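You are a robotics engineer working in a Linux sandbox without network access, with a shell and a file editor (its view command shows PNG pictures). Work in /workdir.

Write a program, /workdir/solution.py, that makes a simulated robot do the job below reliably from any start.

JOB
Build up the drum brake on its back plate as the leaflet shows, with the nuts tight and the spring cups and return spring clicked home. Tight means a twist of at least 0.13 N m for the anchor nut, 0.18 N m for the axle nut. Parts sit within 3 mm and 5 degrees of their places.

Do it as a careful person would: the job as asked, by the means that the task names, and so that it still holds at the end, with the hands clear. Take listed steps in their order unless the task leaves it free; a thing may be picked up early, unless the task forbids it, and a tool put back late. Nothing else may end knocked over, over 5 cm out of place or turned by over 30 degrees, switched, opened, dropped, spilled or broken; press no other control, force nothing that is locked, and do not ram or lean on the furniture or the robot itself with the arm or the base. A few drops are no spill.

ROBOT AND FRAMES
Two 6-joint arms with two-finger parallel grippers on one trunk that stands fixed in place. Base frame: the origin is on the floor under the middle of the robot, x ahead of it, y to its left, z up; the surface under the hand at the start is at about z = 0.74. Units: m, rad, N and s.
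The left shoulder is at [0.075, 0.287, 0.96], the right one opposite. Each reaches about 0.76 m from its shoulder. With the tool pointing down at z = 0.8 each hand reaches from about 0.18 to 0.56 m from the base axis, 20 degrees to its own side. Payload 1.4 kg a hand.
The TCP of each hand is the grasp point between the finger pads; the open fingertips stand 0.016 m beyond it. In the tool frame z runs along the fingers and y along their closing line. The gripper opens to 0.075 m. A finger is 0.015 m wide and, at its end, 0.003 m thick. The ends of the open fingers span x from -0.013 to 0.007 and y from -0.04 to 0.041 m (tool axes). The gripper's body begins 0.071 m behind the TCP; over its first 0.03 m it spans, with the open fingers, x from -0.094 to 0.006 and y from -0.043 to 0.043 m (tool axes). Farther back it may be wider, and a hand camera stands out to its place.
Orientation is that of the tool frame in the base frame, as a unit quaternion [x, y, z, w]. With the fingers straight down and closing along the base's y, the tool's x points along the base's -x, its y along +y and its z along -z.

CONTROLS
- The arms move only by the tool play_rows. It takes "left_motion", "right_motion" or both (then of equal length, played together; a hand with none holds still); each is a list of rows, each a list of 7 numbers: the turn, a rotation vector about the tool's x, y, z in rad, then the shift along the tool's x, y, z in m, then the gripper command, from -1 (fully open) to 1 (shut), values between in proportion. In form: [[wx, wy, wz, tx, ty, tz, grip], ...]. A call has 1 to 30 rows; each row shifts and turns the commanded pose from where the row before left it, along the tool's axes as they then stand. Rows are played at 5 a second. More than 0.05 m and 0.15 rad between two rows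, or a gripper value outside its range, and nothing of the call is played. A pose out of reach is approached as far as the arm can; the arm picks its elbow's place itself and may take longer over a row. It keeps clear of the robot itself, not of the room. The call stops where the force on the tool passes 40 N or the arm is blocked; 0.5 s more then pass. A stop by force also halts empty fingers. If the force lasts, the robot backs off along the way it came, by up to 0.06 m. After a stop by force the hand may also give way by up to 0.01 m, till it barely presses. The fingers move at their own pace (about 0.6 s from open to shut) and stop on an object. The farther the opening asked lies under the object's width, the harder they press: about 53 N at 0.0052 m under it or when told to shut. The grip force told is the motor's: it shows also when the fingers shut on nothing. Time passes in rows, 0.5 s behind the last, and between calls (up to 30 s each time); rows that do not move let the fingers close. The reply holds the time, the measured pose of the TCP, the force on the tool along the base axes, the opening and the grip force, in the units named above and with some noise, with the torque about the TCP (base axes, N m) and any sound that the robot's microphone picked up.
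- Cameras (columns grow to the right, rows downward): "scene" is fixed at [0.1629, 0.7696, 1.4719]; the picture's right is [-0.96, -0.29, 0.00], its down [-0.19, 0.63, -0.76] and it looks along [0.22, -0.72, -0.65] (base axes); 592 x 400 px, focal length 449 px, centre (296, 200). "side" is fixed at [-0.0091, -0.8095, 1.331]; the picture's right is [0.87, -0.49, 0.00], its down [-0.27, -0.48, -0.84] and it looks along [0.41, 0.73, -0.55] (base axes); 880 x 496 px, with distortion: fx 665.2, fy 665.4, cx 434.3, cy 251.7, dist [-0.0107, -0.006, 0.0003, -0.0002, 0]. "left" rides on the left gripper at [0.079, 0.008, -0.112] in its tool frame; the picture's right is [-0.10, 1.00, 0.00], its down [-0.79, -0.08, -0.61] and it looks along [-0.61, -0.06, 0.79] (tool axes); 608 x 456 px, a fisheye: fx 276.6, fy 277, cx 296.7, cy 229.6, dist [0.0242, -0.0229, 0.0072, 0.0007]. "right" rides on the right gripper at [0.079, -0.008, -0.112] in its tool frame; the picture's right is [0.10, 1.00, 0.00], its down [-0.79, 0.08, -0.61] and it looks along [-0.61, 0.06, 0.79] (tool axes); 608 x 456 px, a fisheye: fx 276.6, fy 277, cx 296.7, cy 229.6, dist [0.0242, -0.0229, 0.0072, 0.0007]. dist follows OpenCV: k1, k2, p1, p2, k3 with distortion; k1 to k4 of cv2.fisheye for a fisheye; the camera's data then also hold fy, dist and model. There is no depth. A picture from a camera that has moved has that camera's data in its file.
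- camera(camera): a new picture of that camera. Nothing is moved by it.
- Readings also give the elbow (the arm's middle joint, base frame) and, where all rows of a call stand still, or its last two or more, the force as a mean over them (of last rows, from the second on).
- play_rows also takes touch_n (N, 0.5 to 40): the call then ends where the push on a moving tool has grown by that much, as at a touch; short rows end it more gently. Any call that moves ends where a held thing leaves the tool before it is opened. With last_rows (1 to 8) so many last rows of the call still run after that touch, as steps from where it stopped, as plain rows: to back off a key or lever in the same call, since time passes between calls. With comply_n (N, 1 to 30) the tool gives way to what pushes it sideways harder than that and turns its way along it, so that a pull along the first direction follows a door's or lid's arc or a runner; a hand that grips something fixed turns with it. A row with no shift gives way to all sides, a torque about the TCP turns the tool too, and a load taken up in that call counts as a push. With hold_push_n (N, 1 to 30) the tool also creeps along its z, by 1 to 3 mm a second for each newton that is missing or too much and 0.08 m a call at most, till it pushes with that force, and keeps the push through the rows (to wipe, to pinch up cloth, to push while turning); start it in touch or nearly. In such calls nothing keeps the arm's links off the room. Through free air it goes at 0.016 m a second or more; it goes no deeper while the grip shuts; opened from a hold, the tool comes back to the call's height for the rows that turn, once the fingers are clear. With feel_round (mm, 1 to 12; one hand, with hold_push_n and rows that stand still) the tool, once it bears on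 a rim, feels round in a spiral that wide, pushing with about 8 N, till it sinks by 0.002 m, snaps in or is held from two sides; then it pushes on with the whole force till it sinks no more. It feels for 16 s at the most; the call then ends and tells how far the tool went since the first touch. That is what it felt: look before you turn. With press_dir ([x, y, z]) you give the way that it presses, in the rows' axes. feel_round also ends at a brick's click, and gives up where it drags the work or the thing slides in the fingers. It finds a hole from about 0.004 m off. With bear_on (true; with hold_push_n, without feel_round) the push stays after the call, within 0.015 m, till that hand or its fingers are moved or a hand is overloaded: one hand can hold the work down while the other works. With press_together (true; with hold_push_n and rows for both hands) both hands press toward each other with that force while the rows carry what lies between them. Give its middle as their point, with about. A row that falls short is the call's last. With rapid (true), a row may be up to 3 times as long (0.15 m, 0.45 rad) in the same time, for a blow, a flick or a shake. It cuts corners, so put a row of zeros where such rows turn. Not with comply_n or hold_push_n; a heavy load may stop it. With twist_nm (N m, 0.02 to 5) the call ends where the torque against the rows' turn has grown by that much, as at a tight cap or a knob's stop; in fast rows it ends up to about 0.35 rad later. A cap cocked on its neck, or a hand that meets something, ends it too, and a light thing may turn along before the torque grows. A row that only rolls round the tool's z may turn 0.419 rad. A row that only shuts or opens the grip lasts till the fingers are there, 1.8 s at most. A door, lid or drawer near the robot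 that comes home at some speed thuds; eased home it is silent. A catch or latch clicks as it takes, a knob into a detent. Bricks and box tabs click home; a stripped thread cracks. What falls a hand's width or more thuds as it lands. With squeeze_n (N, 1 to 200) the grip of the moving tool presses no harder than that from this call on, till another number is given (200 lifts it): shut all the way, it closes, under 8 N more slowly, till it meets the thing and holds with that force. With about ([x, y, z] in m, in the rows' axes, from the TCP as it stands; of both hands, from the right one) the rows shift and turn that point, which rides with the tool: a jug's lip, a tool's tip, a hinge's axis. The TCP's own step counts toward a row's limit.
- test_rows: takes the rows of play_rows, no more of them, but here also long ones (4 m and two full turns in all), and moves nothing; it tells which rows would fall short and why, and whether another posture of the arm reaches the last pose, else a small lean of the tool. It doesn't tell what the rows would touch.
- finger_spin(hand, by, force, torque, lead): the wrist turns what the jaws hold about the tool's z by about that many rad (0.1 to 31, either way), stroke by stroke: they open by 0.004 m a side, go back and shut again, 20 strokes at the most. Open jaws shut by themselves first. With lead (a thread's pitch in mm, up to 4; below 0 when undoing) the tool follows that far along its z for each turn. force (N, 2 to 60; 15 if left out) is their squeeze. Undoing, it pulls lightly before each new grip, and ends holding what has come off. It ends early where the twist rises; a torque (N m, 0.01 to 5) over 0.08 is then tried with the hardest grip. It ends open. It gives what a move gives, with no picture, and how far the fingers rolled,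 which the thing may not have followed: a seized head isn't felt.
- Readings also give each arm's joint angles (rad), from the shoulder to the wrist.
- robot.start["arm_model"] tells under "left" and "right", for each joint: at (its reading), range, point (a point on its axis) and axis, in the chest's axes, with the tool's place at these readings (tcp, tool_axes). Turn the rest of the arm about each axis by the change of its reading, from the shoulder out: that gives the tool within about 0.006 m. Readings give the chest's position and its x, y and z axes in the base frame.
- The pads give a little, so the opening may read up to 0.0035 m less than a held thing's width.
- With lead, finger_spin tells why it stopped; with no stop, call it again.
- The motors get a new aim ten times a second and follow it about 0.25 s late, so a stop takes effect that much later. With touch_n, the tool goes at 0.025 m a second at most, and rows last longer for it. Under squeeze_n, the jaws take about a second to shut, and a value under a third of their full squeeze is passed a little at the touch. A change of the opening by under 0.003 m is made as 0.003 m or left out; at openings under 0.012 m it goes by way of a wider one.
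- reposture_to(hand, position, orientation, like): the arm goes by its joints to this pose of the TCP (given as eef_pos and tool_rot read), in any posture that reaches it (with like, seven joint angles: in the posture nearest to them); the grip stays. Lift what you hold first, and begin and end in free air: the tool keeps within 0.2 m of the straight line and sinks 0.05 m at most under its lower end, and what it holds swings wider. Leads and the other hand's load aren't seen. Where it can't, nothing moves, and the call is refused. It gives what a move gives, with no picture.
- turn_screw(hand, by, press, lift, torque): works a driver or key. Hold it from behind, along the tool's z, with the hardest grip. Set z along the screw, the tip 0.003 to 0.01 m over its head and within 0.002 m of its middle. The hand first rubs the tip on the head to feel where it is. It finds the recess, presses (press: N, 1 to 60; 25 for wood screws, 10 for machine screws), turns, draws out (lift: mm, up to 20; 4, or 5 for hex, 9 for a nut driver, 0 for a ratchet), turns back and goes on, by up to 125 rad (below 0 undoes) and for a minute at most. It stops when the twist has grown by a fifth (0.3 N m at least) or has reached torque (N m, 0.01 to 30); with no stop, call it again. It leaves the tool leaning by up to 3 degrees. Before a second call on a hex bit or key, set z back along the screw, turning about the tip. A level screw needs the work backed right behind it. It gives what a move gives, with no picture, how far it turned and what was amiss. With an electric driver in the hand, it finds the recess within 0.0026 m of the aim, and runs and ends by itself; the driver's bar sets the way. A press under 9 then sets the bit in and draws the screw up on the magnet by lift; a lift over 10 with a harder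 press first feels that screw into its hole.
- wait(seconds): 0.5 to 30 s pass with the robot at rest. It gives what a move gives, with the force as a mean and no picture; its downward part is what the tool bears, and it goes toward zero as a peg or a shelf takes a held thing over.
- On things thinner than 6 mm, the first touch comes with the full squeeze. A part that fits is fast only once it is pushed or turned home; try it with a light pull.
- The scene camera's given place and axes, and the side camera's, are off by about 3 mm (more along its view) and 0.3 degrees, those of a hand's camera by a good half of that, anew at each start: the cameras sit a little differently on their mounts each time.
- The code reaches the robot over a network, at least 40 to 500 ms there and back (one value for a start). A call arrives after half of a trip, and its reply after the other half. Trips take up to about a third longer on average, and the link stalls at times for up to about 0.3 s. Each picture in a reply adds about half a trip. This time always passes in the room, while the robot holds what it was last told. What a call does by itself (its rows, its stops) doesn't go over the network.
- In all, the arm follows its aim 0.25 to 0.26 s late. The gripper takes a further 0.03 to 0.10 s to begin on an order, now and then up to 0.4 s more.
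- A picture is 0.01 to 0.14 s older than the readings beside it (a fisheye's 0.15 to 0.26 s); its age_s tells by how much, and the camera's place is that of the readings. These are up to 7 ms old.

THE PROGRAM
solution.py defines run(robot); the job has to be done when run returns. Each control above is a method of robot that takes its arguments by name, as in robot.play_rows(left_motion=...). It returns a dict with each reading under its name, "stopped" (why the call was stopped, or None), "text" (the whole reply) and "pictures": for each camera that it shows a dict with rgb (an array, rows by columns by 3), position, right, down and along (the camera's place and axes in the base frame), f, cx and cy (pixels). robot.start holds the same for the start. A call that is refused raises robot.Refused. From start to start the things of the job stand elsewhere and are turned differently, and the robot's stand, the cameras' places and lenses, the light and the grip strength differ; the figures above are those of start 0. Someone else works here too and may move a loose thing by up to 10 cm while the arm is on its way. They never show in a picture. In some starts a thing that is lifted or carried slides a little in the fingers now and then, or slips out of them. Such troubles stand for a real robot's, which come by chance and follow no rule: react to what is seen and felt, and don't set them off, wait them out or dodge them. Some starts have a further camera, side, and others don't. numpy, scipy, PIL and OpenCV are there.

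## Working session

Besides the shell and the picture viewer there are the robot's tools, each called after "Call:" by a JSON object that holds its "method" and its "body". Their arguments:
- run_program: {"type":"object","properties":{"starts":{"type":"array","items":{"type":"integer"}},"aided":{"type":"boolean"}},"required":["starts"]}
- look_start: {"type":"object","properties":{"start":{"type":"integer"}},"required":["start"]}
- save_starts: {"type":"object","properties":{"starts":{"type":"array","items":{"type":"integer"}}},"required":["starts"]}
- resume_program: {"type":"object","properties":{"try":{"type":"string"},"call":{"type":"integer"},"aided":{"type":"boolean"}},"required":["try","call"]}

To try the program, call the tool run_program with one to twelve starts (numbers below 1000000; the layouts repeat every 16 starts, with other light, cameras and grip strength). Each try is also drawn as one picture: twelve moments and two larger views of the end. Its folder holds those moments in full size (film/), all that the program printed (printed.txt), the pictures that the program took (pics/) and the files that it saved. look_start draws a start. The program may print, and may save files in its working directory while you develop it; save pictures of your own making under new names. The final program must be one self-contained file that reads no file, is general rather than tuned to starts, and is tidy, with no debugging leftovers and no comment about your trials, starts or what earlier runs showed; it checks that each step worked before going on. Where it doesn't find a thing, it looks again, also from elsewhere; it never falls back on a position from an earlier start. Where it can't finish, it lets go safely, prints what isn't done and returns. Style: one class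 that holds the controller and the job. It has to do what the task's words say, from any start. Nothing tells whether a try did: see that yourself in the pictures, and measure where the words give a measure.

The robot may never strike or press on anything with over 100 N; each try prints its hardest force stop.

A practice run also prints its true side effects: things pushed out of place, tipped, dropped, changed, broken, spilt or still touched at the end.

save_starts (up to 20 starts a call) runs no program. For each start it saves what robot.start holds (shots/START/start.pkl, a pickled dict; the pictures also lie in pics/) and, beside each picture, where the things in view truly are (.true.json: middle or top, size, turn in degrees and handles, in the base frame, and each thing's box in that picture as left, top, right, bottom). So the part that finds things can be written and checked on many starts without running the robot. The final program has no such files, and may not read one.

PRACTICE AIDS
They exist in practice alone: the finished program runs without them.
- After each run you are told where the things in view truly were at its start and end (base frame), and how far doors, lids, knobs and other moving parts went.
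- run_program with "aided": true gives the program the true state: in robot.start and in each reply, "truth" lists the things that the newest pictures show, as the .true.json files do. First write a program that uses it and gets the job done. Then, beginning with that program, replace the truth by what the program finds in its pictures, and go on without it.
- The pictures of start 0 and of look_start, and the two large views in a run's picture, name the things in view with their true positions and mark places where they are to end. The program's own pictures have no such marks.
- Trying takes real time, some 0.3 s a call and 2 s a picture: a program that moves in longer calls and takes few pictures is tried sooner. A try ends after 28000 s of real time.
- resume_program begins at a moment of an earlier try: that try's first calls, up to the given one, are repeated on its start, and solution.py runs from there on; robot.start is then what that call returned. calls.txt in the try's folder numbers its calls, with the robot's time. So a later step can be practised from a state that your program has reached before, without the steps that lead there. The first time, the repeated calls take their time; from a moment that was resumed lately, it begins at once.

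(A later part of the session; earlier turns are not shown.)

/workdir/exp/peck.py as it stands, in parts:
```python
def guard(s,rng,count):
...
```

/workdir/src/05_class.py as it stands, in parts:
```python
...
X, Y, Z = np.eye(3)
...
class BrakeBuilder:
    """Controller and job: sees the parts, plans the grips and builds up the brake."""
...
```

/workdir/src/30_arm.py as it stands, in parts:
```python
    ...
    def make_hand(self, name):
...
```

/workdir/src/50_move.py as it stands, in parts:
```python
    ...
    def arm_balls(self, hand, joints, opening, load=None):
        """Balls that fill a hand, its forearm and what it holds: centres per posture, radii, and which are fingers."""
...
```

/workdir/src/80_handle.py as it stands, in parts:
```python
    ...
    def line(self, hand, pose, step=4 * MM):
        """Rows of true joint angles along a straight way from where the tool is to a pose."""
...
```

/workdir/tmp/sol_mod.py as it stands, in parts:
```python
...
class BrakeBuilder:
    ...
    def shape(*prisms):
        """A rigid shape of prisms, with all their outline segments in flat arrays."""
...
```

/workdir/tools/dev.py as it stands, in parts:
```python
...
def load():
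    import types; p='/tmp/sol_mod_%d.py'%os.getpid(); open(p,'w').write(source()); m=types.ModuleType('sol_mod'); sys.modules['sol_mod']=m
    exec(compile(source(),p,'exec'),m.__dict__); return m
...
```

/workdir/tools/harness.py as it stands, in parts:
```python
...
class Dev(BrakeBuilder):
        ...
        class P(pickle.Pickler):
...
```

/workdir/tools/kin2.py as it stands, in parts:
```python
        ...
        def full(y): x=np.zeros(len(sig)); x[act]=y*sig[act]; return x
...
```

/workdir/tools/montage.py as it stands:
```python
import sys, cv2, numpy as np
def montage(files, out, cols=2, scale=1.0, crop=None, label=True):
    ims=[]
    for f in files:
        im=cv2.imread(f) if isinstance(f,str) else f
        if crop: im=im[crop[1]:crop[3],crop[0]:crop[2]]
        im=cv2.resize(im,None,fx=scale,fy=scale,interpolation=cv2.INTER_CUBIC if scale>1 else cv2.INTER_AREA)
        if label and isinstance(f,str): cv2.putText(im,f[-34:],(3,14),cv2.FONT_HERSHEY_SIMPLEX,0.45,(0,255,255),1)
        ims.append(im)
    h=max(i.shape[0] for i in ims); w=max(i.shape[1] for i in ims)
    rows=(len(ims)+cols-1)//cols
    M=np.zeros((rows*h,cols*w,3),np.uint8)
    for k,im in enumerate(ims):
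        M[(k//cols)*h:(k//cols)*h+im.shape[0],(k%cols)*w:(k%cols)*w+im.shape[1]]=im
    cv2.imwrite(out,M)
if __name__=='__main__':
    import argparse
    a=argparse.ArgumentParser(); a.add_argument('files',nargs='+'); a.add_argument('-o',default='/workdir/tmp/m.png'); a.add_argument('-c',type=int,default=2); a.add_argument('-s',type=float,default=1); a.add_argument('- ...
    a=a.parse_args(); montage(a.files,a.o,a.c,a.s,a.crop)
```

View /workdir/tmp/m.png

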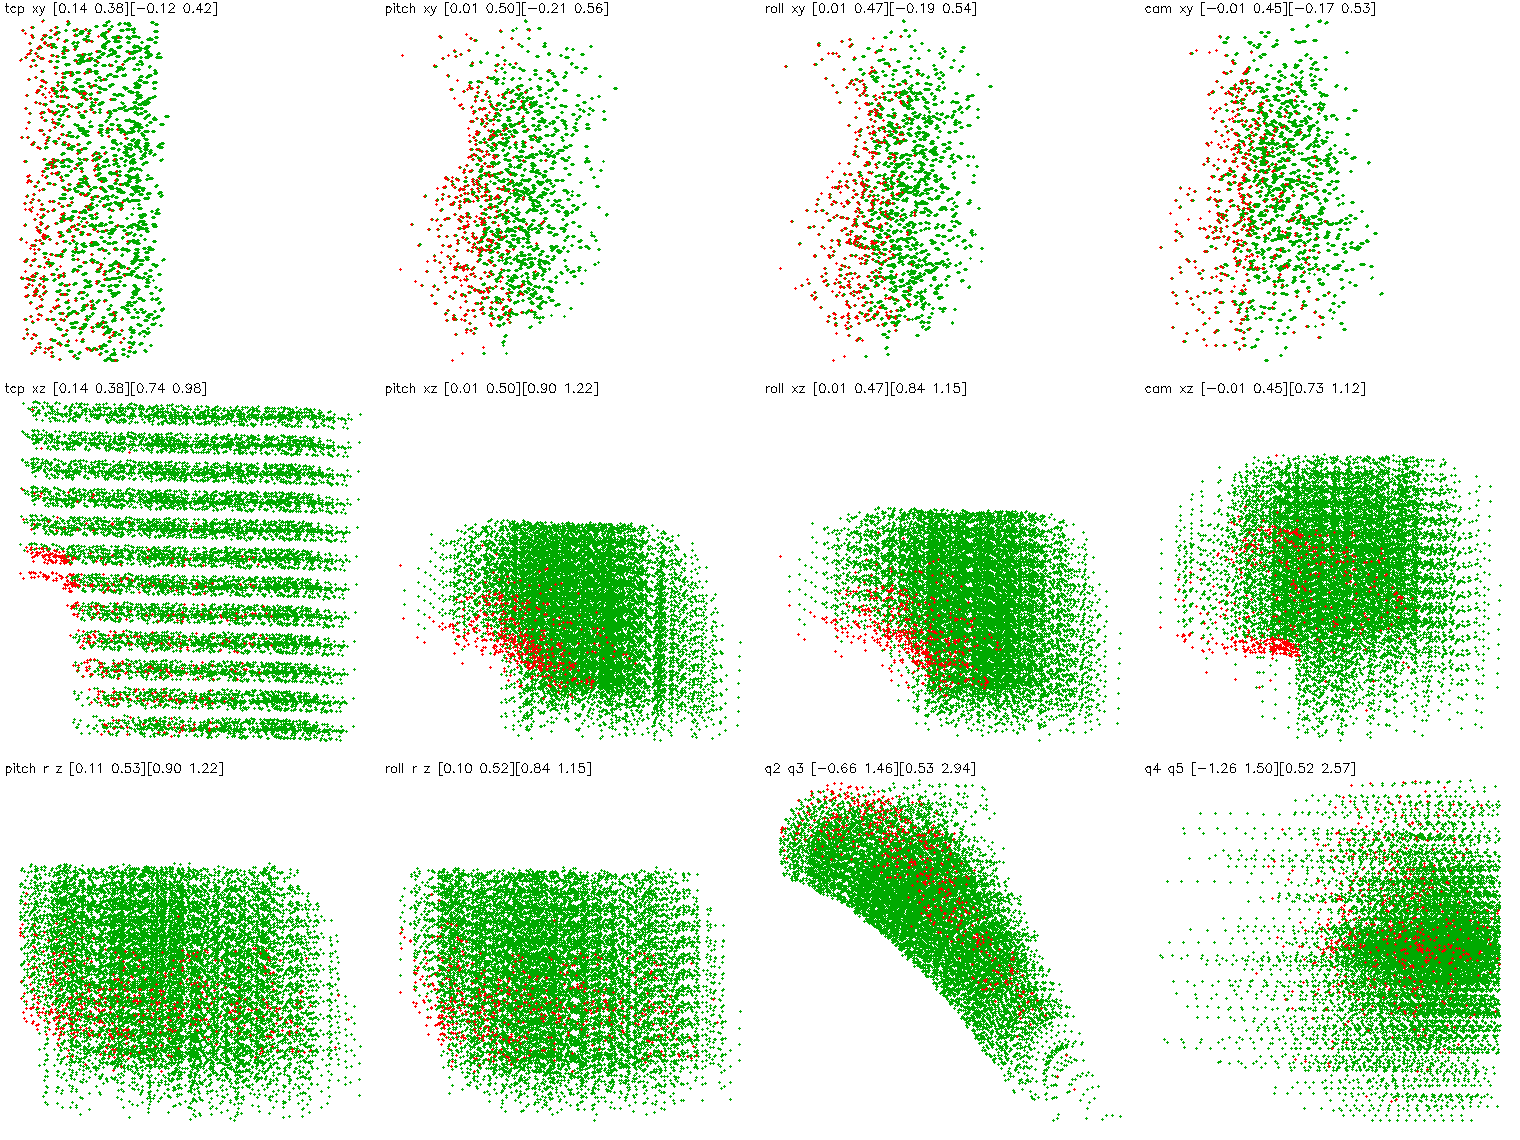

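```bash
cd /workdir; export OMP_NUM_THREADS=1 OPENBLAS_NUM_THREADS=1; cat > tmp/g4.py <<'E'
import sys; sys.path.insert(0,'tools')
from dev import *
M=load(); J=M.BrakeBuilder.__new__(M.BrakeBuilder); H={n:J.make_hand(n) for n in M.HANDS}
d=np.load('tmp/guard.npz'); P,Y,X=d['P'],d['Y'],d['X']
for op in (0.075,0.04):
  C=np.zeros((len(X),0,3)); Cs=[]
  for sd,n in ((-1,'left'),(1,'right')):
    c,r,f=J.arm_balls(H[n],X[X[:,0]==sd,1:],op); Cs.append(c)
  C=np.empty((len(X),)+c.shape[1:]); C[X[:,0]==-1]=Cs[0]; C[X[:,0]==1]=Cs[1]
  res=[]
  for x0 in np.arange(.12,.2,.01):
    for z0 in np.arange(.76,.85,.01):
        g=(np.hypot(np.maximum(C[...,0]-x0,0),np.maximum(C[...,2]-z0,0))-r).min(1)
        th=np.percentile(g[Y],97); res.append(((g[~Y]<th).sum(),x0,z0,th,np.percentile(g[Y],[50,90,99,100])))
  for e in sorted(res,key=lambda e:e[0])[:4]: print(op,e)
x0,z0=sorted(res,key=lambda e:e[0])[0][1:3]
G=np.hypot(np.maximum(C[...,0]-x0,0),np.maximum(C[...,2]-z0,0))-r; g=G.min(1)
for i in np.flatnonzero(Y)[np.argsort(-g[Y])[:22]]: print(g[i].round(3),G[i].argmin()-len(r),P[i,:3],P[i,6:9],P[i,12:15],X[i,1:].round(2))
E
python tmp/g4.py
```

```text
0.075 (np.int64(2455), np.float64(0.12), np.float64(0.8400000000000001), np.float64(0.06100285298385486), array([0.017, 0.037, 0.09 , 0.118]))
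0.075 (np.int64(2690), np.float64(0.12), np.float64(0.8300000000000001), np.float64(0.06921235106356617), array([0.025, 0.042, 0.099, 0.128]))
0.075 (np.int64(2796), np.float64(0.13), np.float64(0.8400000000000001), np.float64(0.05807115106884759), array([0.013, 0.028, 0.089, 0.116]))
0.075 (np.int64(3022), np.float64(0.12), np.float64(0.8200000000000001), np.float64(0.07839629405785525), array([0.033, 0.048, 0.106, 0.138]))
0.04 (np.int64(2248), np.float64(0.12), np.float64(0.8400000000000001), np.float64(0.06351108923900722), array([0.025, 0.038, 0.09 , 0.118]))
0.04 (np.int64(2355), np.float64(0.13), np.float64(0.8400000000000001), np.float64(0.05797194043684191), array([0.018, 0.03 , 0.089, 0.117]))
0.04 (np.int64(2368), np.float64(0.12), np.float64(0.8300000000000001), np.float64(0.07060893911275475), array([0.03 , 0.042, 0.1  , 0.128]))
0.04 (np.int64(2587), np.float64(0.12), np.float64(0.8200000000000001), np.float64(0.07881498839129868), array([0.037, 0.049, 0.108, 0.138]))
0.118 -200 [0.145 0.02  0.972] [ 0.013 -0.002  1.157] [0.148 0.012 1.122] [ 1.73  0.16  1.91  1.23  2.16 -1.29]
0.118 -191 [0.213 0.423 0.942] [0.152 0.372 1.173] [0.103 0.343 1.006] [-0.67 -0.63  2.44  0.82  1.59  0.01]
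0.115 -7 [0.257 0.293 0.887] [0.214 0.292 1.128] [0.132 0.287 0.971] [ 0.05 -0.42  2.52  0.68  1.63  0.15]
0.109 -7 [0.26  0.357 0.892] [0.2   0.334 1.128] [0.138 0.308 0.964] [-0.24 -0.47  2.55  0.62  1.67  0.17]
0.103 -172 [0.226 0.359 0.874] [0.215 0.353 1.118] [0.114 0.352 0.972] [-0.33 -0.35  2.53  0.74  1.53 -0.2 ]
0.089 -191 [0.151 0.175 0.945] [0.132 0.206 1.186] [0.087 0.279 1.031] [ 0.92 -0.62  2.39  1.04  1.54 -0.01]
0.087 -192 [0.213 0.224 0.893] [0.178 0.247 1.133] [0.127 0.314 0.976] [ 0.42 -0.55  2.57  0.78  1.45 -0.29]
0.083 -191 [0.187 0.314 0.912] [0.225 0.31  1.154] [0.098 0.331 1.032] [-0.06 -0.4   2.41  1.11  1.57 -0.16]
0.081 -136 [0.207 0.227 0.851] [0.211 0.232 1.095] [0.1   0.233 0.956] [ 0.42 -0.3   2.59  0.69  1.64  0.44]
0.081 -191 [0.201 0.312 0.891] [0.187 0.311 1.135] [0.094 0.352 0.988] [-0.08 -0.56  2.56  0.91  1.48 -0.35]
0.079 -192 [0.201 0.286 0.892] [0.246 0.296 1.132] [0.116 0.27  1.015] [ 0.02 -0.28  2.42  1.01  1.58  0.28]
0.069 -191 [0.17  0.248 0.913] [0.223 0.232 1.151] [0.096 0.281 1.039] [ 0.4  -0.34  2.38  1.15  1.56  0.08]
0.068 -191 [0.177 0.3   0.908] [0.214 0.314 1.149] [0.09  0.275 1.028] [-0.09 -0.44  2.45  1.11  1.58  0.27]
0.066 -7 [0.187 0.301 0.91 ] [0.141 0.203 1.121] [0.091 0.186 0.92 ] [ 0.87 -0.55  2.62  1.36  2.42  1.93]
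0.065 -191 [0.188 0.264 0.887] [0.27  0.252 1.116] [0.124 0.282 1.021] [ 0.23 -0.13  2.37  1.06  1.55  0.08]
0.063 -191 [0.183 0.196 0.892] [0.186 0.2   1.136] [0.088 0.247 0.997] [ 0.67 -0.4   2.48  0.89  1.61  0.25]
0.061 -200 [0.137 0.361 0.916] [0.018 0.482 1.081] [0.127 0.361 1.066] [-1.8  -0.16  2.56  1.3   1.16  0.59]
0.059 -191 [0.151 0.12  0.913] [0.116 0.185 1.146] [0.08  0.235 0.98 ] [ 1.12 -0.57  2.53  0.7   1.63  0.16]
0.057 -200 [0.146 0.304 0.913] [0.148 0.371 1.147] [0.15  0.231 1.045] [-0.68 -0.64  2.55  1.32  1.49  1.01]
0.057 -199 [0.15  0.329 0.911] [0.237 0.392 1.13 ] [0.106 0.304 1.052] [-0.48 -0.22  2.38  1.25  1.52  0.18]
0.05 -191 [0.176 0.315 0.888] [0.23  0.351 1.123] [0.111 0.276 1.017] [-0.29 -0.3   2.47  1.06  1.55  0.34]
0.046 -194 [0.162 0.308 0.896] [0.168 0.317 1.142] [0.203 0.205 0.997] [-0.16 -0.66  2.58  1.3   1.77  1.85]
```

```bash
cd /workdir; export OMP_NUM_THREADS=1 OPENBLAS_NUM_THREADS=1; cat > tmp/g5.py <<'E'
import sys; sys.path.insert(0,'tools')
from dev import *
from scipy.optimize import minimize
M=load(); J=M.BrakeBuilder.__new__(M.BrakeBuilder); H={n:J.make_hand(n) for n in M.HANDS}
d=np.load('tmp/guard.npz'); P,Y,X=d['P'],d['Y'],d['X']; Cs=[]
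for sd,n in ((-1,'left'),(1,'right')):
    c,r,f=J.arm_balls(H[n],X[X[:,0]==sd,1:],.075); Cs.append(c*[1,-sd,1])
C=np.empty((len(X),)+c.shape[1:]); C[X[:,0]==-1]=Cs[0]; C[X[:,0]==1]=Cs[1]
nf=f.sum(); N=len(r); idx=np.arange(N)
print(N,nf)
groups={'finger':idx[:nf],'body':idx[nf:nf+56],'cyl':idx[nf+56:nf+60],'rod':idx[nf+60:nf+71],'cam':idx[nf+71:nf+76],'link':idx[nf+76:]}
keep=C[...,0].min(1)<.23; C=C[keep]; Yk=Y[keep]; print(keep.sum(),Yk.sum(),Y.sum())
def box(C,x0,z0): 
    a,b=C[...,0]-x0,C[...,2]-z0; return np.hypot(np.maximum(a,0),np.maximum(b,0))+np.minimum(np.maximum(a,b),0)
def cyl(C,R,z1):
    a,b=np.hypot(C[...,0]-.06,C[...,1]-.3)-R,C[...,2]-z1; return np.hypot(np.maximum(a,0),np.maximum(b,0))+np.minimum(np.maximum(a,b),0)
def gap(p):
    G=np.minimum(box(C,p[0],p[1]),cyl(C,p[2],p[3]))-r; return G
def loss(p):
    g=gap(p).min(1); return (np.logaddexp(0,np.where(Yk,g,-g)/.002)*np.where(Yk,4,1)).sum()
o=minimize(loss,[.165,.84,.055,1.02],method='Nelder-Mead',options=dict(maxfev=160,xatol=5e-4,fatol=1)); print(o.x,o.fun)
G=gap(o.x); g=G.min(1); a=G.argmin(1); isbox=(box(C,*o.x[:2])-r).min(1)<=g+1e-9
for k,v in groups.items():
    for b in (True,False):
        s=np.isin(a,v)&(isbox==b)
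        if (s&Yk).any(): print(k,'box' if b else 'sh',(s&Yk).sum(),'hit gaps',np.percentile(g[s&Yk],[0,10,50,90,100])*1e3,'ok min',np.sort(g[s&~Yk])[[0,2,10]]*1e3 if (s&~Yk).sum()>10 else '')
Pk=P[keep]; Xk=X[keep]
for i in np.flatnonzero(Yk)[np.argsort(-g[Yk])[:8]]: print(g[i].round(3),[k for k in groups if a[i] in groups[k]],isbox[i],Pk[i,:3],Pk[i,6:9],Pk[i,12:15],Xk[i,1:].round(2))
E
python tmp/g5.py
```

```text
200 118
12812 493 493
[0.147 0.859 0.033 1.018] 3583.567199317066
finger box 259 hit gaps [-29.733 -19.346  -8.176   1.648  96.331] ok min [-18.426 -17.396 -14.647]
finger sh 3 hit gaps [-7.824 -5.895  1.82   1.929  1.956] ok min [-7.306  1.997  8.839]
body box 14 hit gaps [-16.316  -2.635   5.677  12.048  16.367] ok min [-16.134   6.457  16.146]
cam box 168 hit gaps [-57.611 -19.658  -6.527   4.902  13.93 ] ok min [-45.055 -40.133 -27.439]
cam sh 15 hit gaps [-6.999 -0.124 11.028 22.037 26.565] ok min [ 7.657 11.312 16.768]
link box 3 hit gaps [-12.965 -10.064   1.537   9.052  10.93 ] ok min [-33.942 -26.852 -20.297]
link sh 31 hit gaps [-44.405 -29.333 -13.867   3.219  26.261] ok min [-29.981 -29.784 -23.431]
0.096 ['finger'] True [0.145 0.02  0.972] [ 0.013 -0.002  1.157] [0.148 0.012 1.122] [ 1.73  0.16  1.91  1.23  2.16 -1.29]
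0.027 ['cam'] False [0.26  0.357 0.892] [0.2   0.334 1.128] [0.138 0.308 0.964] [-0.24 -0.47  2.55  0.62  1.67  0.17]
0.026 ['link'] False [0.207 0.227 0.851] [0.211 0.232 1.095] [0.1   0.233 0.956] [ 0.42 -0.3   2.59  0.69  1.64  0.44]
0.022 ['cam'] False [0.226 0.359 0.874] [0.215 0.353 1.118] [0.114 0.352 0.972] [-0.33 -0.35  2.53  0.74  1.53 -0.2 ]
0.022 ['cam'] False [0.257 0.293 0.887] [0.214 0.292 1.128] [0.132 0.287 0.971] [ 0.05 -0.42  2.52  0.68  1.63  0.15]
0.019 ['cam'] False [0.15  0.329 0.911] [0.237 0.392 1.13 ] [0.106 0.304 1.052] [-0.48 -0.22  2.38  1.25  1.52  0.18]
0.018 ['cam'] False [0.188 0.264 0.887] [0.27  0.252 1.116] [0.124 0.282 1.021] [ 0.23 -0.13  2.37  1.06  1.55  0.08]
0.017 ['cam'] False [0.151 0.12  0.913] [0.116 0.185 1.146] [0.08  0.235 0.98 ] [ 1.12 -0.57  2.53  0.7   1.63  0.16]
```

```bash
cd /workdir; export OMP_NUM_THREADS=1 OPENBLAS_NUM_THREADS=1; cat > tmp/g6.py <<'E'
import sys; sys.path.insert(0,'tools')
from dev import *
M=load(); J=M.BrakeBuilder.__new__(M.BrakeBuilder); H={n:J.make_hand(n) for n in M.HANDS}
d=np.load('tmp/guard.npz'); P,Y,X=d['P'],d['Y'],d['X']; Cs=[]
for sd,n in ((-1,'left'),(1,'right')):
    c,r,f=J.arm_balls(H[n],X[X[:,0]==sd,1:],.075); Cs.append(c*[1,-sd,1])
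C=np.empty((len(X),)+c.shape[1:]); C[X[:,0]==-1]=Cs[0]; C[X[:,0]==1]=Cs[1]
nf=f.sum()
def plot(pts,lab,ax,rg,t):
    im=np.full((500,500,3),255,np.uint8); s=480/max(rg[0][1]-rg[0][0],rg[1][1]-rg[1][0])
    for k in np.arange(np.ceil(rg[0][0]*20)/20,rg[0][1],.05): u=int((k-rg[0][0])*s)+10; cv2.line(im,(u,0),(u,499),(220,220,220)); cv2.putText(im,'%.2f'%k,(u-12,496),0,.33,(0,0,0))
    for k in np.arange(np.ceil(rg[1][0]*20)/20,rg[1][1],.05): u=490-int((k-rg[1][0])*s); cv2.line(im,(0,u),(499,u),(220,220,220)); cv2.putText(im,'%.2f'%k,(0,u),0,.33,(0,0,0))
    for sel,c in ((~lab,(0,170,0)),(lab,(0,0,255))):
        for p in (pts[sel][:,ax]-[rg[0][0],rg[1][0]])*s: cv2.circle(im,(int(p[0])+10,490-int(p[1])),1,c,-1)
    cv2.putText(im,t,(40,12),0,.45,(0,0,0)); return im
cam=C[:,nf+71]; tip=C[np.arange(len(C)),np.argmin(C[:,:4,0],1)]
out=[]
for nm,p in (('cam',cam),('tip',tip)):
    lo=p[:,2]<.84; near=p[:,0]<.17
    out.append(np.hstack([plot(p[lo],Y[lo],[0,1],((0,.4),(-.2,.55)),nm+' xy z<.84'),plot(p[near],Y[near],[1,2],((-.2,.55),(.7,1.1)),nm+' yz x<.17'),plot(p,Y,[0,2],((0,.35),(.7,1.05)),nm+' xz')]))
cv2.imwrite('tmp/m.png',np.vstack(out))
E
python tmp/g6.py
```

```text
(no output)
```

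View /workdir/tmp/m.png

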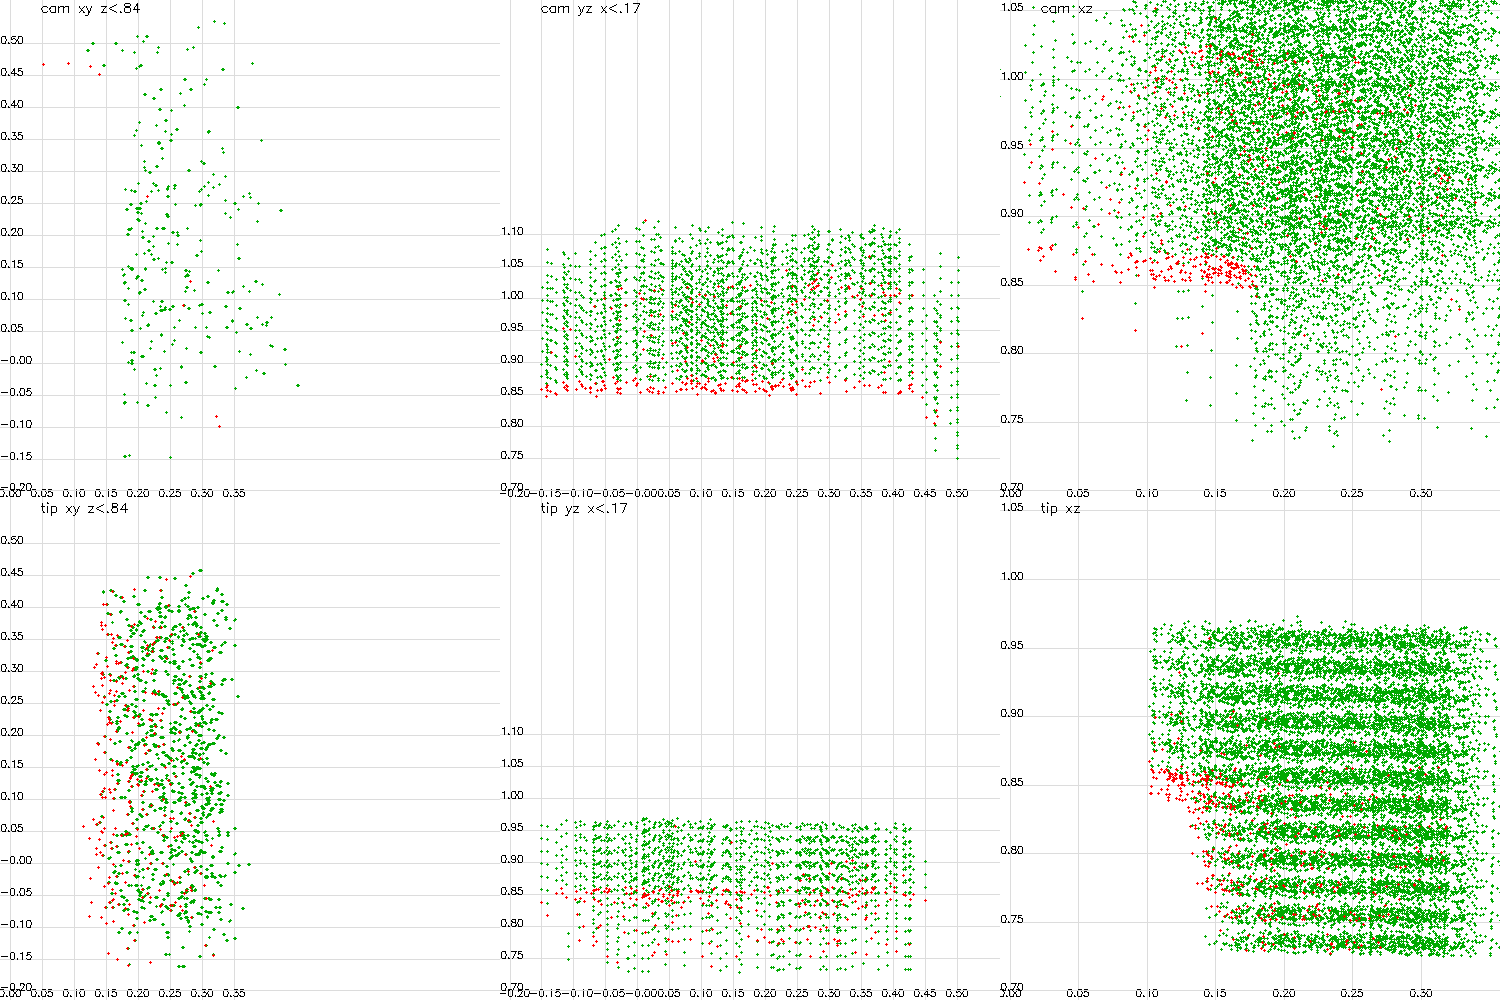

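```bash
cd /workdir; cat src/20_vision.py src/40_calib.py
```

```text
    # ------------------------------------------------------------------ pictures

    @staticmethod
    def lens_project(lens, points):
        """Pixels of points that are given in a camera's frame."""
        x, y, z = np.moveaxis(points, -1, 0)
        k = lens.dist
        if lens.fisheye:
            r = np.hypot(x, y) + 1e-12
            angle = np.arctan2(r, z)
            s = np.minimum(angle * angle, 2.5)
            gain = angle * (1 + s * (k[0] + s * (k[1] + s * (k[2] + s * k[3])))) / r
            u, v = x * gain, y * gain
        else:
            a, b = x / np.maximum(z, 1e-3), y / np.maximum(z, 1e-3)
            s = np.minimum(a * a + b * b, 1.0)
            gain = 1 + s * (k[0] + s * (k[1] + s * k[4]))
            u = a * gain + 2 * k[2] * a * b + k[3] * (s + 2 * a * a)
            v = b * gain + k[2] * (s + 2 * b * b) + 2 * k[3] * a * b
        return np.stack([lens.fx * u + lens.cx, lens.fy * v + lens.cy], -1)

    def project(self, view, points):
        return self.lens_project(view.lens, self.carry(self.inverse(view.pose), points))

    @staticmethod
    def sight_lines(view, pixels):
        """The directions in which a hand's camera sees pixels."""
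        lens, k = view.lens, view.lens.dist
        flat = (pixels - [lens.cx, lens.cy]) / [lens.fx, lens.fy]
        angle = bent = np.linalg.norm(flat, axis=-1, keepdims=True) + 1e-9
        for _ in range(3):
            angle = bent / np.polyval([k[3], k[2], k[1], k[0], 1], angle ** 2)
        return np.concatenate([flat / bent * np.sin(angle), np.cos(angle)], -1) @ view.pose[:3, :3].T

    def make_view(self, picture):
        """A picture with its lens, its given pose and its fields of edge strength and direction."""
        lens = Record(fx=picture["f"], fy=picture.get("fy", picture["f"]), cx=picture["cx"], cy=picture["cy"],
                      dist=np.r_[picture.get("dist", []), np.zeros(5)], fisheye=picture.get("model") == "fisheye")
        left, _, right = np.linalg.svd(np.array([picture["right"], picture["down"], picture["along"]], float).T)
        rgb = np.ascontiguousarray(picture["rgb"][..., :3], np.uint8)
        free = np.zeros(rgb.shape[:2], np.uint8)
        free[3:-3, 3:-3] = 1
        if lens.fisheye:
            rows, columns = np.indices(free.shape)
            free[np.hypot((columns - lens.cx) / lens.fx, (rows - lens.cy) / lens.fy) > 1.06] = 0
        return Record(rgb=rgb, lens=lens, pose=self.frame(picture["position"], left @ right), free=free, fields=None)

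    @staticmethod
    def edge_fields(view):
        """Per pixel: colour structure tensor and slope of the light; edge direction (angle doubled) times clarity."""
        if view.fields is None:
            rgb = view.rgb.astype(np.float32)
            light, tone = (cv2.GaussianBlur(image, (0, 0), 0.6) for image in ((rgb / 255) ** 2.2, np.sqrt(rgb + 12) * 20))
            slope = np.sqrt((cv2.Scharr(light, -1, 1, 0) ** 2 + cv2.Scharr(light, -1, 0, 1) ** 2).sum(2))
            gx, gy = cv2.Scharr(tone, -1, 1, 0) / 32, cv2.Scharr(tone, -1, 0, 1) / 32
            xx, yy, xy = (gx * gx).mean(2), (gy * gy).mean(2), (gx * gy).mean(2)
            tensor = np.dstack([xx + yy, xx - yy, 2 * xy, slope])
            crest = (slope / (cv2.dilate(slope, np.ones((3, 3))) + 1e-6)) ** 2
            crest *= np.clip(5 * (1 - cv2.GaussianBlur(slope, (0, 0), 2.5) / (slope + 1e-6)), 0, 1)
            clarity = crest * view.free / (tensor[..., 0] + GRAIN_FLOOR ** 2)
            view.fields = Record(tensor=tensor, direction=tensor[..., 1:3] * clarity[..., None])
        return view.fields

    @staticmethod
    def sample(image, pixels, mode=cv2.INTER_LINEAR):
        flat = pixels.reshape(-1, 2).astype(np.float32)
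        padded = np.zeros((len(flat) // 512 + 1, 512, 2), np.float32)
        padded.reshape(-1, 2)[:len(flat)] = flat
        values = cv2.remap(image, padded, None, mode).reshape(-1, *image.shape[2:])
        return values[:len(flat)].reshape(pixels.shape[:-1] + image.shape[2:])

    def visible_edges(self, view, bodies, others=()):
        """The edge points of the bodies that the view should show, with their pixels and normals."""
        eye = view.pose[:3, 3]
        contours = [self.contour(body, eye) for body in bodies]
        points, directions, twins = (np.concatenate(column) for column in zip(*contours))
        pixels = self.project(view, points)
        keep = np.flatnonzero(self.sample(view.free, pixels, cv2.INTER_NEAREST))
        keep = keep[~self.hidden([*bodies, *others], points[keep], eye)]
        along = self.project(view, points[keep] + directions[keep] * 0.1 * MM) - pixels[keep]
        length = np.linalg.norm(along, axis=1) + 1e-9
        normals = np.c_[along[:, 1], -along[:, 0]] / length[:, None]
        apart = np.abs(((self.project(view, points[keep] + twins[keep]) - pixels[keep]) * normals).sum(1))
        distinct = np.where(twins[keep].any(1), np.clip((apart - 2) / 4, 0, 0.7), 1)
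        return Record(points=points[keep], pixels=pixels[keep], normals=normals, weights=np.minimum(length * 6, 1) * distinct)

    def edge_support(self, view, edges, shifts=((0, 0),), blur=0.0):
        """How well the picture bears out each edge point (-1 to 1), for each shift in pixels."""
        field = self.edge_fields(view).direction
        if blur:
            field = cv2.GaussianBlur(field, (0, 0), blur)
        values = self.sample(field, edges.pixels + np.asarray(shifts, float)[:, None])
        nx, ny = edges.normals.T
        return values[..., 0] * (nx * nx - ny * ny) + values[..., 1] * 2 * nx * ny

    def edge_offsets(self, view, edges, reach):
        """For each edge point the way along its normal to the likeliest edge in the picture, and its worth."""
        steps = np.arange(-np.ceil(2 * reach + 1), np.ceil(2 * reach + 1) + 0.1, 0.5)
        pixels = edges.pixels[:, None] + edges.normals[:, None] * steps[:, None]
        tensor = self.sample(self.edge_fields(view).tensor, pixels, cv2.INTER_CUBIC)
        nx, ny = edges.normals.T[..., None]
        aligned = tensor[..., 1] * (nx * nx - ny * ny) + tensor[..., 2] * 2 * nx * ny
        before, here, after = tensor[:, :-2, 3], tensor[:, 1:-1, 3], tensor[:, 2:, 3]
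        worth = (np.maximum(aligned, 0) / (np.abs(tensor[..., 0]) + EDGE_FLOOR ** 2))[:, 1:-1] ** 2
        worth *= (here >= before) & (here > after) & (self.sample(view.free, pixels[:, 1:-1], cv2.INTER_NEAREST) > 0)
        best = np.argmax(worth * np.abs(tensor[:, 1:-1, 0]) ** 0.15 * np.exp(-0.5 * (steps[1:-1] / reach) ** 2), axis=1)
        pick = np.arange(len(best)), best
        bend = np.minimum(before[pick] - 2 * here[pick] + after[pick], -1e-9)
        fine = np.clip(0.25 * (before[pick] - after[pick]) / bend, -0.25, 0.25)
        return steps[1:-1][best] + fine, worth[pick] * edges.weights

    def edge_slopes(self, view, edges, pivot):
        """How each edge point moves along its normal as the bodies shift and turn in the pivot's axes."""
        gradient = np.stack([((self.project(view, edges.points + axis * 1e-5) - edges.pixels) * edges.normals).sum(1)
                             for axis in pivot[:3, :3].T], 1) / 1e-5
        return np.c_[gradient, np.cross(self.carry(self.inverse(pivot), edges.points), gradient)]

    def fit(self, bodies, views, pivot, spread, reaches=(3, 2, 1.2, 0.8), others=(), start=np.zeros(6)):
        """The rigid move of the bodies, about the pivot and within its spread, that best fits the views.

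        Its score is the mean support of the edges, averaged with that in the direction where it is poorest."""
        prior = np.diag(1 / np.maximum(spread, 1e-6) ** 2)
        state, back = np.array(start, float), self.inverse(pivot)
        for reach in (*reaches, None):
            moved_pivot = pivot @ self.frame(state[:3], state[3:])
            move = moved_pivot @ back
            moved = [Record(shape=body.shape, pose=move @ body.pose) for body in bodies]
            edges = [self.visible_edges(view, moved, others) for view in views]
            axes = self.frame(moved_pivot[:3, 3], pivot[:3, :3])
            slopes = np.vstack([self.edge_slopes(*pair, axes) for pair in zip(views, edges)])
            if reach is None:
                break
            offsets, worth = np.hstack([self.edge_offsets(*pair, reach) for pair in zip(views, edges)])
            step = np.zeros(6)
            for scale in (reach, reach * 0.6, reach * 0.45):
                weights = worth / (1 + ((offsets - slopes @ step) / scale) ** 2) ** 2 / EDGE_NOISE ** 2
                information = slopes.T @ (slopes * weights[:, None])
                step = np.linalg.solve(information + prior, slopes.T @ (weights * offsets) - prior @ state)
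            state = state + step
        support = np.concatenate([self.edge_support(*pair)[0] for pair in zip(views, edges)])
        weights = np.concatenate([edge.weights for edge in edges])
        bearings = np.arctan2(slopes[:, 1], slopes[:, 0]) - np.arange(0, np.pi, np.pi / 6)[:, None]
        facing = weights * np.cos(bearings) ** 4
        score = (support @ weights / (weights.sum() + 8) + (facing @ support / (facing.sum(1) + 3)).min()) / 2
        return Record(move=move, state=state, information=information, amount=weights.sum(), score=score)

    def best_shifts(self, view, edges, span, count=1):
        """The shifts in pixels, within a span, at which the edges match the picture best."""
        step = max(1.0, span / 14)
        line = np.arange(-span, span + 0.1, step)
        shifts = np.stack(np.meshgrid(line, line), -1)
        scores = (self.edge_support(view, edges, shifts.reshape(-1, 2), 0.7 * step) @ edges.weights).reshape(len(line), -1)
        peaks = np.argwhere(scores >= cv2.dilate(scores, np.ones((3, 3))))
        peaks = sorted(map(tuple, peaks), key=lambda peak: -scores[peak])[:count]
        return [(scores[peak], shifts[peak]) for peak in peaks]

    # ------------------------------------------------------------------ calibration

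    def calibrate_mount(self, hand, views):
        """Finds where the camera sits from the outlines of the open fingers."""
        lines = [(np.array(line) + [0, FULL_OPENING / 2 / MM, 0]) * [1, side, 1] for line in FINGER_LINES for side in (1, -1)]
        fingers = Record(shape=self.rods(*[(0, line) for line in lines]), pose=np.eye(4))
        bare = [Record(rgb=view.rgb, lens=view.lens, pose=hand.given_mount, free=view.lit, fields=None) for view in views]
        found = self.fit([fingers], bare, np.eye(4), np.r_[np.full(3, 2 * MM), np.zeros(3)], (5, 3, 2, 1.2, 1))
        self.note("mount", hand.name, found.state[:3] / MM, found.score)  #dev
        if found.score > 0.2:
            hand.mount = self.inverse(found.move) @ hand.given_mount

    def search_plane(self, view, shape, pose, offsets, span):
        """Moves a shape over a level plane, by each offset and then a span of pixels; gives the best fit."""
        trials = []
        for offset in offsets:
            body = Record(shape=shape, pose=self.frame((*offset[:2], 0)) @ pose @ self.frame(turn=(0, 0, offset[2])))
            edges = self.visible_edges(view, [body])
            if len(edges.points) > 20:
                score, shift = self.best_shifts(view, edges, span)[0]
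                axes = self.frame(body.pose[:3, 3])
                body.pose[:2, 3] += np.linalg.lstsq(self.edge_slopes(view, edges, axes)[:, :2], edges.normals @ shift)[0]
                trials.append((score, body))
        fits = []
        for _, body in sorted(trials, key=lambda trial: -trial[0])[:4]:
            found = self.fit([body], [view], self.frame(body.pose[:3, 3]), np.array([0.01, 0.01, 0.001, 0, 0, 0.02]), (4, 3, 2, 1.2))
            fits.append((found.score * found.amount, found.move @ body.pose))
        return max(fits, key=lambda entry: entry[0], default=(0, pose))

    def find_plate(self):
        """Places the back plate roughly from the fixed camera."""
        view = self.make_view(self.robot.camera(camera="scene")["pictures"]["scene"])
        offsets = [(x, y, 0) for x in np.arange(0.3, 0.76, 0.05) for y in np.arange(-0.25, 0.26, 0.05)]
        score, self.plate.pose = self.search_plane(view, self.plate.shape, self.frame((0, 0, TABLE_GUESS + PLATE_HEIGHT)), offsets, 16)
        self.plate.pose[:3, :3] = np.eye(3)
        self.plate_guess, self.leaflet.pose = self.plate.pose[:3, 3].copy(), self.plate.pose.copy()
        self.note("plate", score, self.plate_guess)  #dev

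    def sight_plate(self, view, span=0, others=(), boards=(), least=0.18):
        """Fits a view's pose to the plate and what is mounted on it; a good fit is kept for the arm's model."""
        bodies = [self.plate, *self.mounted, *boards]
        edges = self.visible_edges(view, bodies, others)
        if edges.weights.sum() < 120:
            return None
        pose, starts = view.pose, [np.zeros(6)]
        if span:
            peaks = []
            for roll in np.arange(-(span // 15), span // 15 + 1) * 2.5 * DEG:
                view.pose = pose @ self.frame(turn=(0, 0, -roll))
                for score, shift in self.best_shifts(view, self.visible_edges(view, bodies, others), span, 3):
                    peaks.append((score, np.r_[0, 0, 0, -shift[1] / view.lens.fy, shift[0] / view.lens.fx, roll]))
            view.pose, starts = pose, [start for _, start in sorted(peaks, key=lambda peak: -peak[0])[:1 + span // 8]]
        spread = np.repeat([2 * MM + span * 0.15 * MM, (0.4 + span * 0.08) * DEG], 3)
        reaches = (6, 4, 3, 2, 1.2, 0.8) if span else (2.5, 1.5, 1, 0.8)
        found = max((self.fit(bodies, [view], pose, spread, reaches, others, start) for start in starts), key=lambda fit: fit.score)
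        self.note("sight", view.hand.name, found.score, found.amount, found.state[:3] / MM, found.state[3:] / DEG)  #dev
        if found.score < least:
            return None
        scatter = np.linalg.inv(found.information + np.eye(6)) + np.diag(np.repeat([0.4 * MM, 0.08 * DEG], 3) ** 2)
        return Record(hand=view.hand, joints=view.joints, lag=view.lag, information=found.information, score=found.score,
                      camera=self.inverse(self.plate.pose) @ self.inverse(found.move) @ pose,
                      whiten=np.linalg.cholesky(np.linalg.inv(scatter)).T)

    def calibrate_arms(self, sightings, free_plate):
        """Fits both arms' joint errors, and if asked the plate's place, to sightings of the plate."""
        now = np.r_[self.plate.pose[:3, 3], self.twist(self.plate.pose)[5]]
        mean = np.r_[ARM_MEAN, ARM_MEAN, np.r_[self.plate_guess, 0] if free_plate else now]
        spread = np.r_[ARM_SPREAD, ARM_SPREAD, np.array([0.008, 0.008, 0.003, 0.05]) * (1 if free_plate else 1e-4)]

        def misfits(scaled):
            values, rows = mean + scaled * spread, []
            self.plate.pose = self.frame(values[-4:-1], (0, 0, values[-1]))
            for hand, model in zip(self.hands, values[:-4].reshape(2, -1)):
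                self.set_model(hand, model)
                own = [sighting for sighting in sightings if sighting.hand is hand]
                if own:
                    joints, lag = np.array([s.joints for s in own]), np.array([s.lag for s in own])
                    cameras = self.forward(hand, joints + self.joint_error(model, joints, lag)) @ hand.mount
                    gaps = np.linalg.inv(self.plate.pose @ np.array([s.camera for s in own])) @ cameras
                    gaps = np.c_[gaps[:, :3, 3], Rotation.from_matrix(gaps[:, :3, :3]).as_rotvec()]
                    rows.append(np.einsum("nij,nj->ni", np.array([s.whiten for s in own]), gaps))
            return np.vstack(rows).ravel()

        scaled = (np.r_[self.hands[0].model, self.hands[1].model, now] - mean) / spread
        misfit = misfits(scaled)
        for _ in range(3):
            slopes = np.array([misfits(scaled + step) - misfit for step in np.eye(len(scaled)) * 1e-4]).T / 1e-4
            weights = np.ones(len(misfit))
            for _ in range(6):
                step = -np.linalg.solve(slopes.T @ (slopes * weights[:, None]) + np.eye(len(scaled)),
                                        slopes.T @ (weights * misfit) + scaled)
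                weights = np.repeat(1 / (1 + ((misfit + slopes @ step).reshape(-1, 6) ** 2).sum(1) / 20), 6)
            scaled = scaled + step
            misfit = misfits(scaled)
        self.chi = np.median(20 / weights - 20)  #dev
        self.note("calibrated", len(sightings), self.chi, self.twist(self.plate.pose)[[0, 1, 2, 5]], *[hand.model[:6] / DEG for hand in self.hands])  #dev

    def repose(self, view):
        """Gives an earlier view the pose that the arm's present model gives it."""
        hand = view.hand
        view.pose = self.forward(hand, view.joints + self.joint_error(hand.model, view.joints, view.lag)) @ hand.mount

    def calibrate(self, views):
        """Calibrates both arms from views, the one with most of the plate in it first."""
        for view in views:
            self.repose(view)
        views = sorted(views, key=lambda view: -self.visible_edges(view, [self.plate]).weights.sum())
        for spans in ((60, 30, 20, 12), (8,)):
            sightings = []
            for view in views:
                self.repose(view)
                known = sum(sighting.hand is view.hand for sighting in sightings)
                sighting = self.sight_plate(view, spans[min(known, len(spans) - 1)])
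                view.fields = None
                if sighting:
                    sightings.append(sighting)
                    if len(spans) > 1:
                        self.calibrate_arms(sightings, True)
            if sightings:
                self.calibrate_arms(sightings, True)
        self.sightings = sightings
        for view in views:
            self.repose(view)
```

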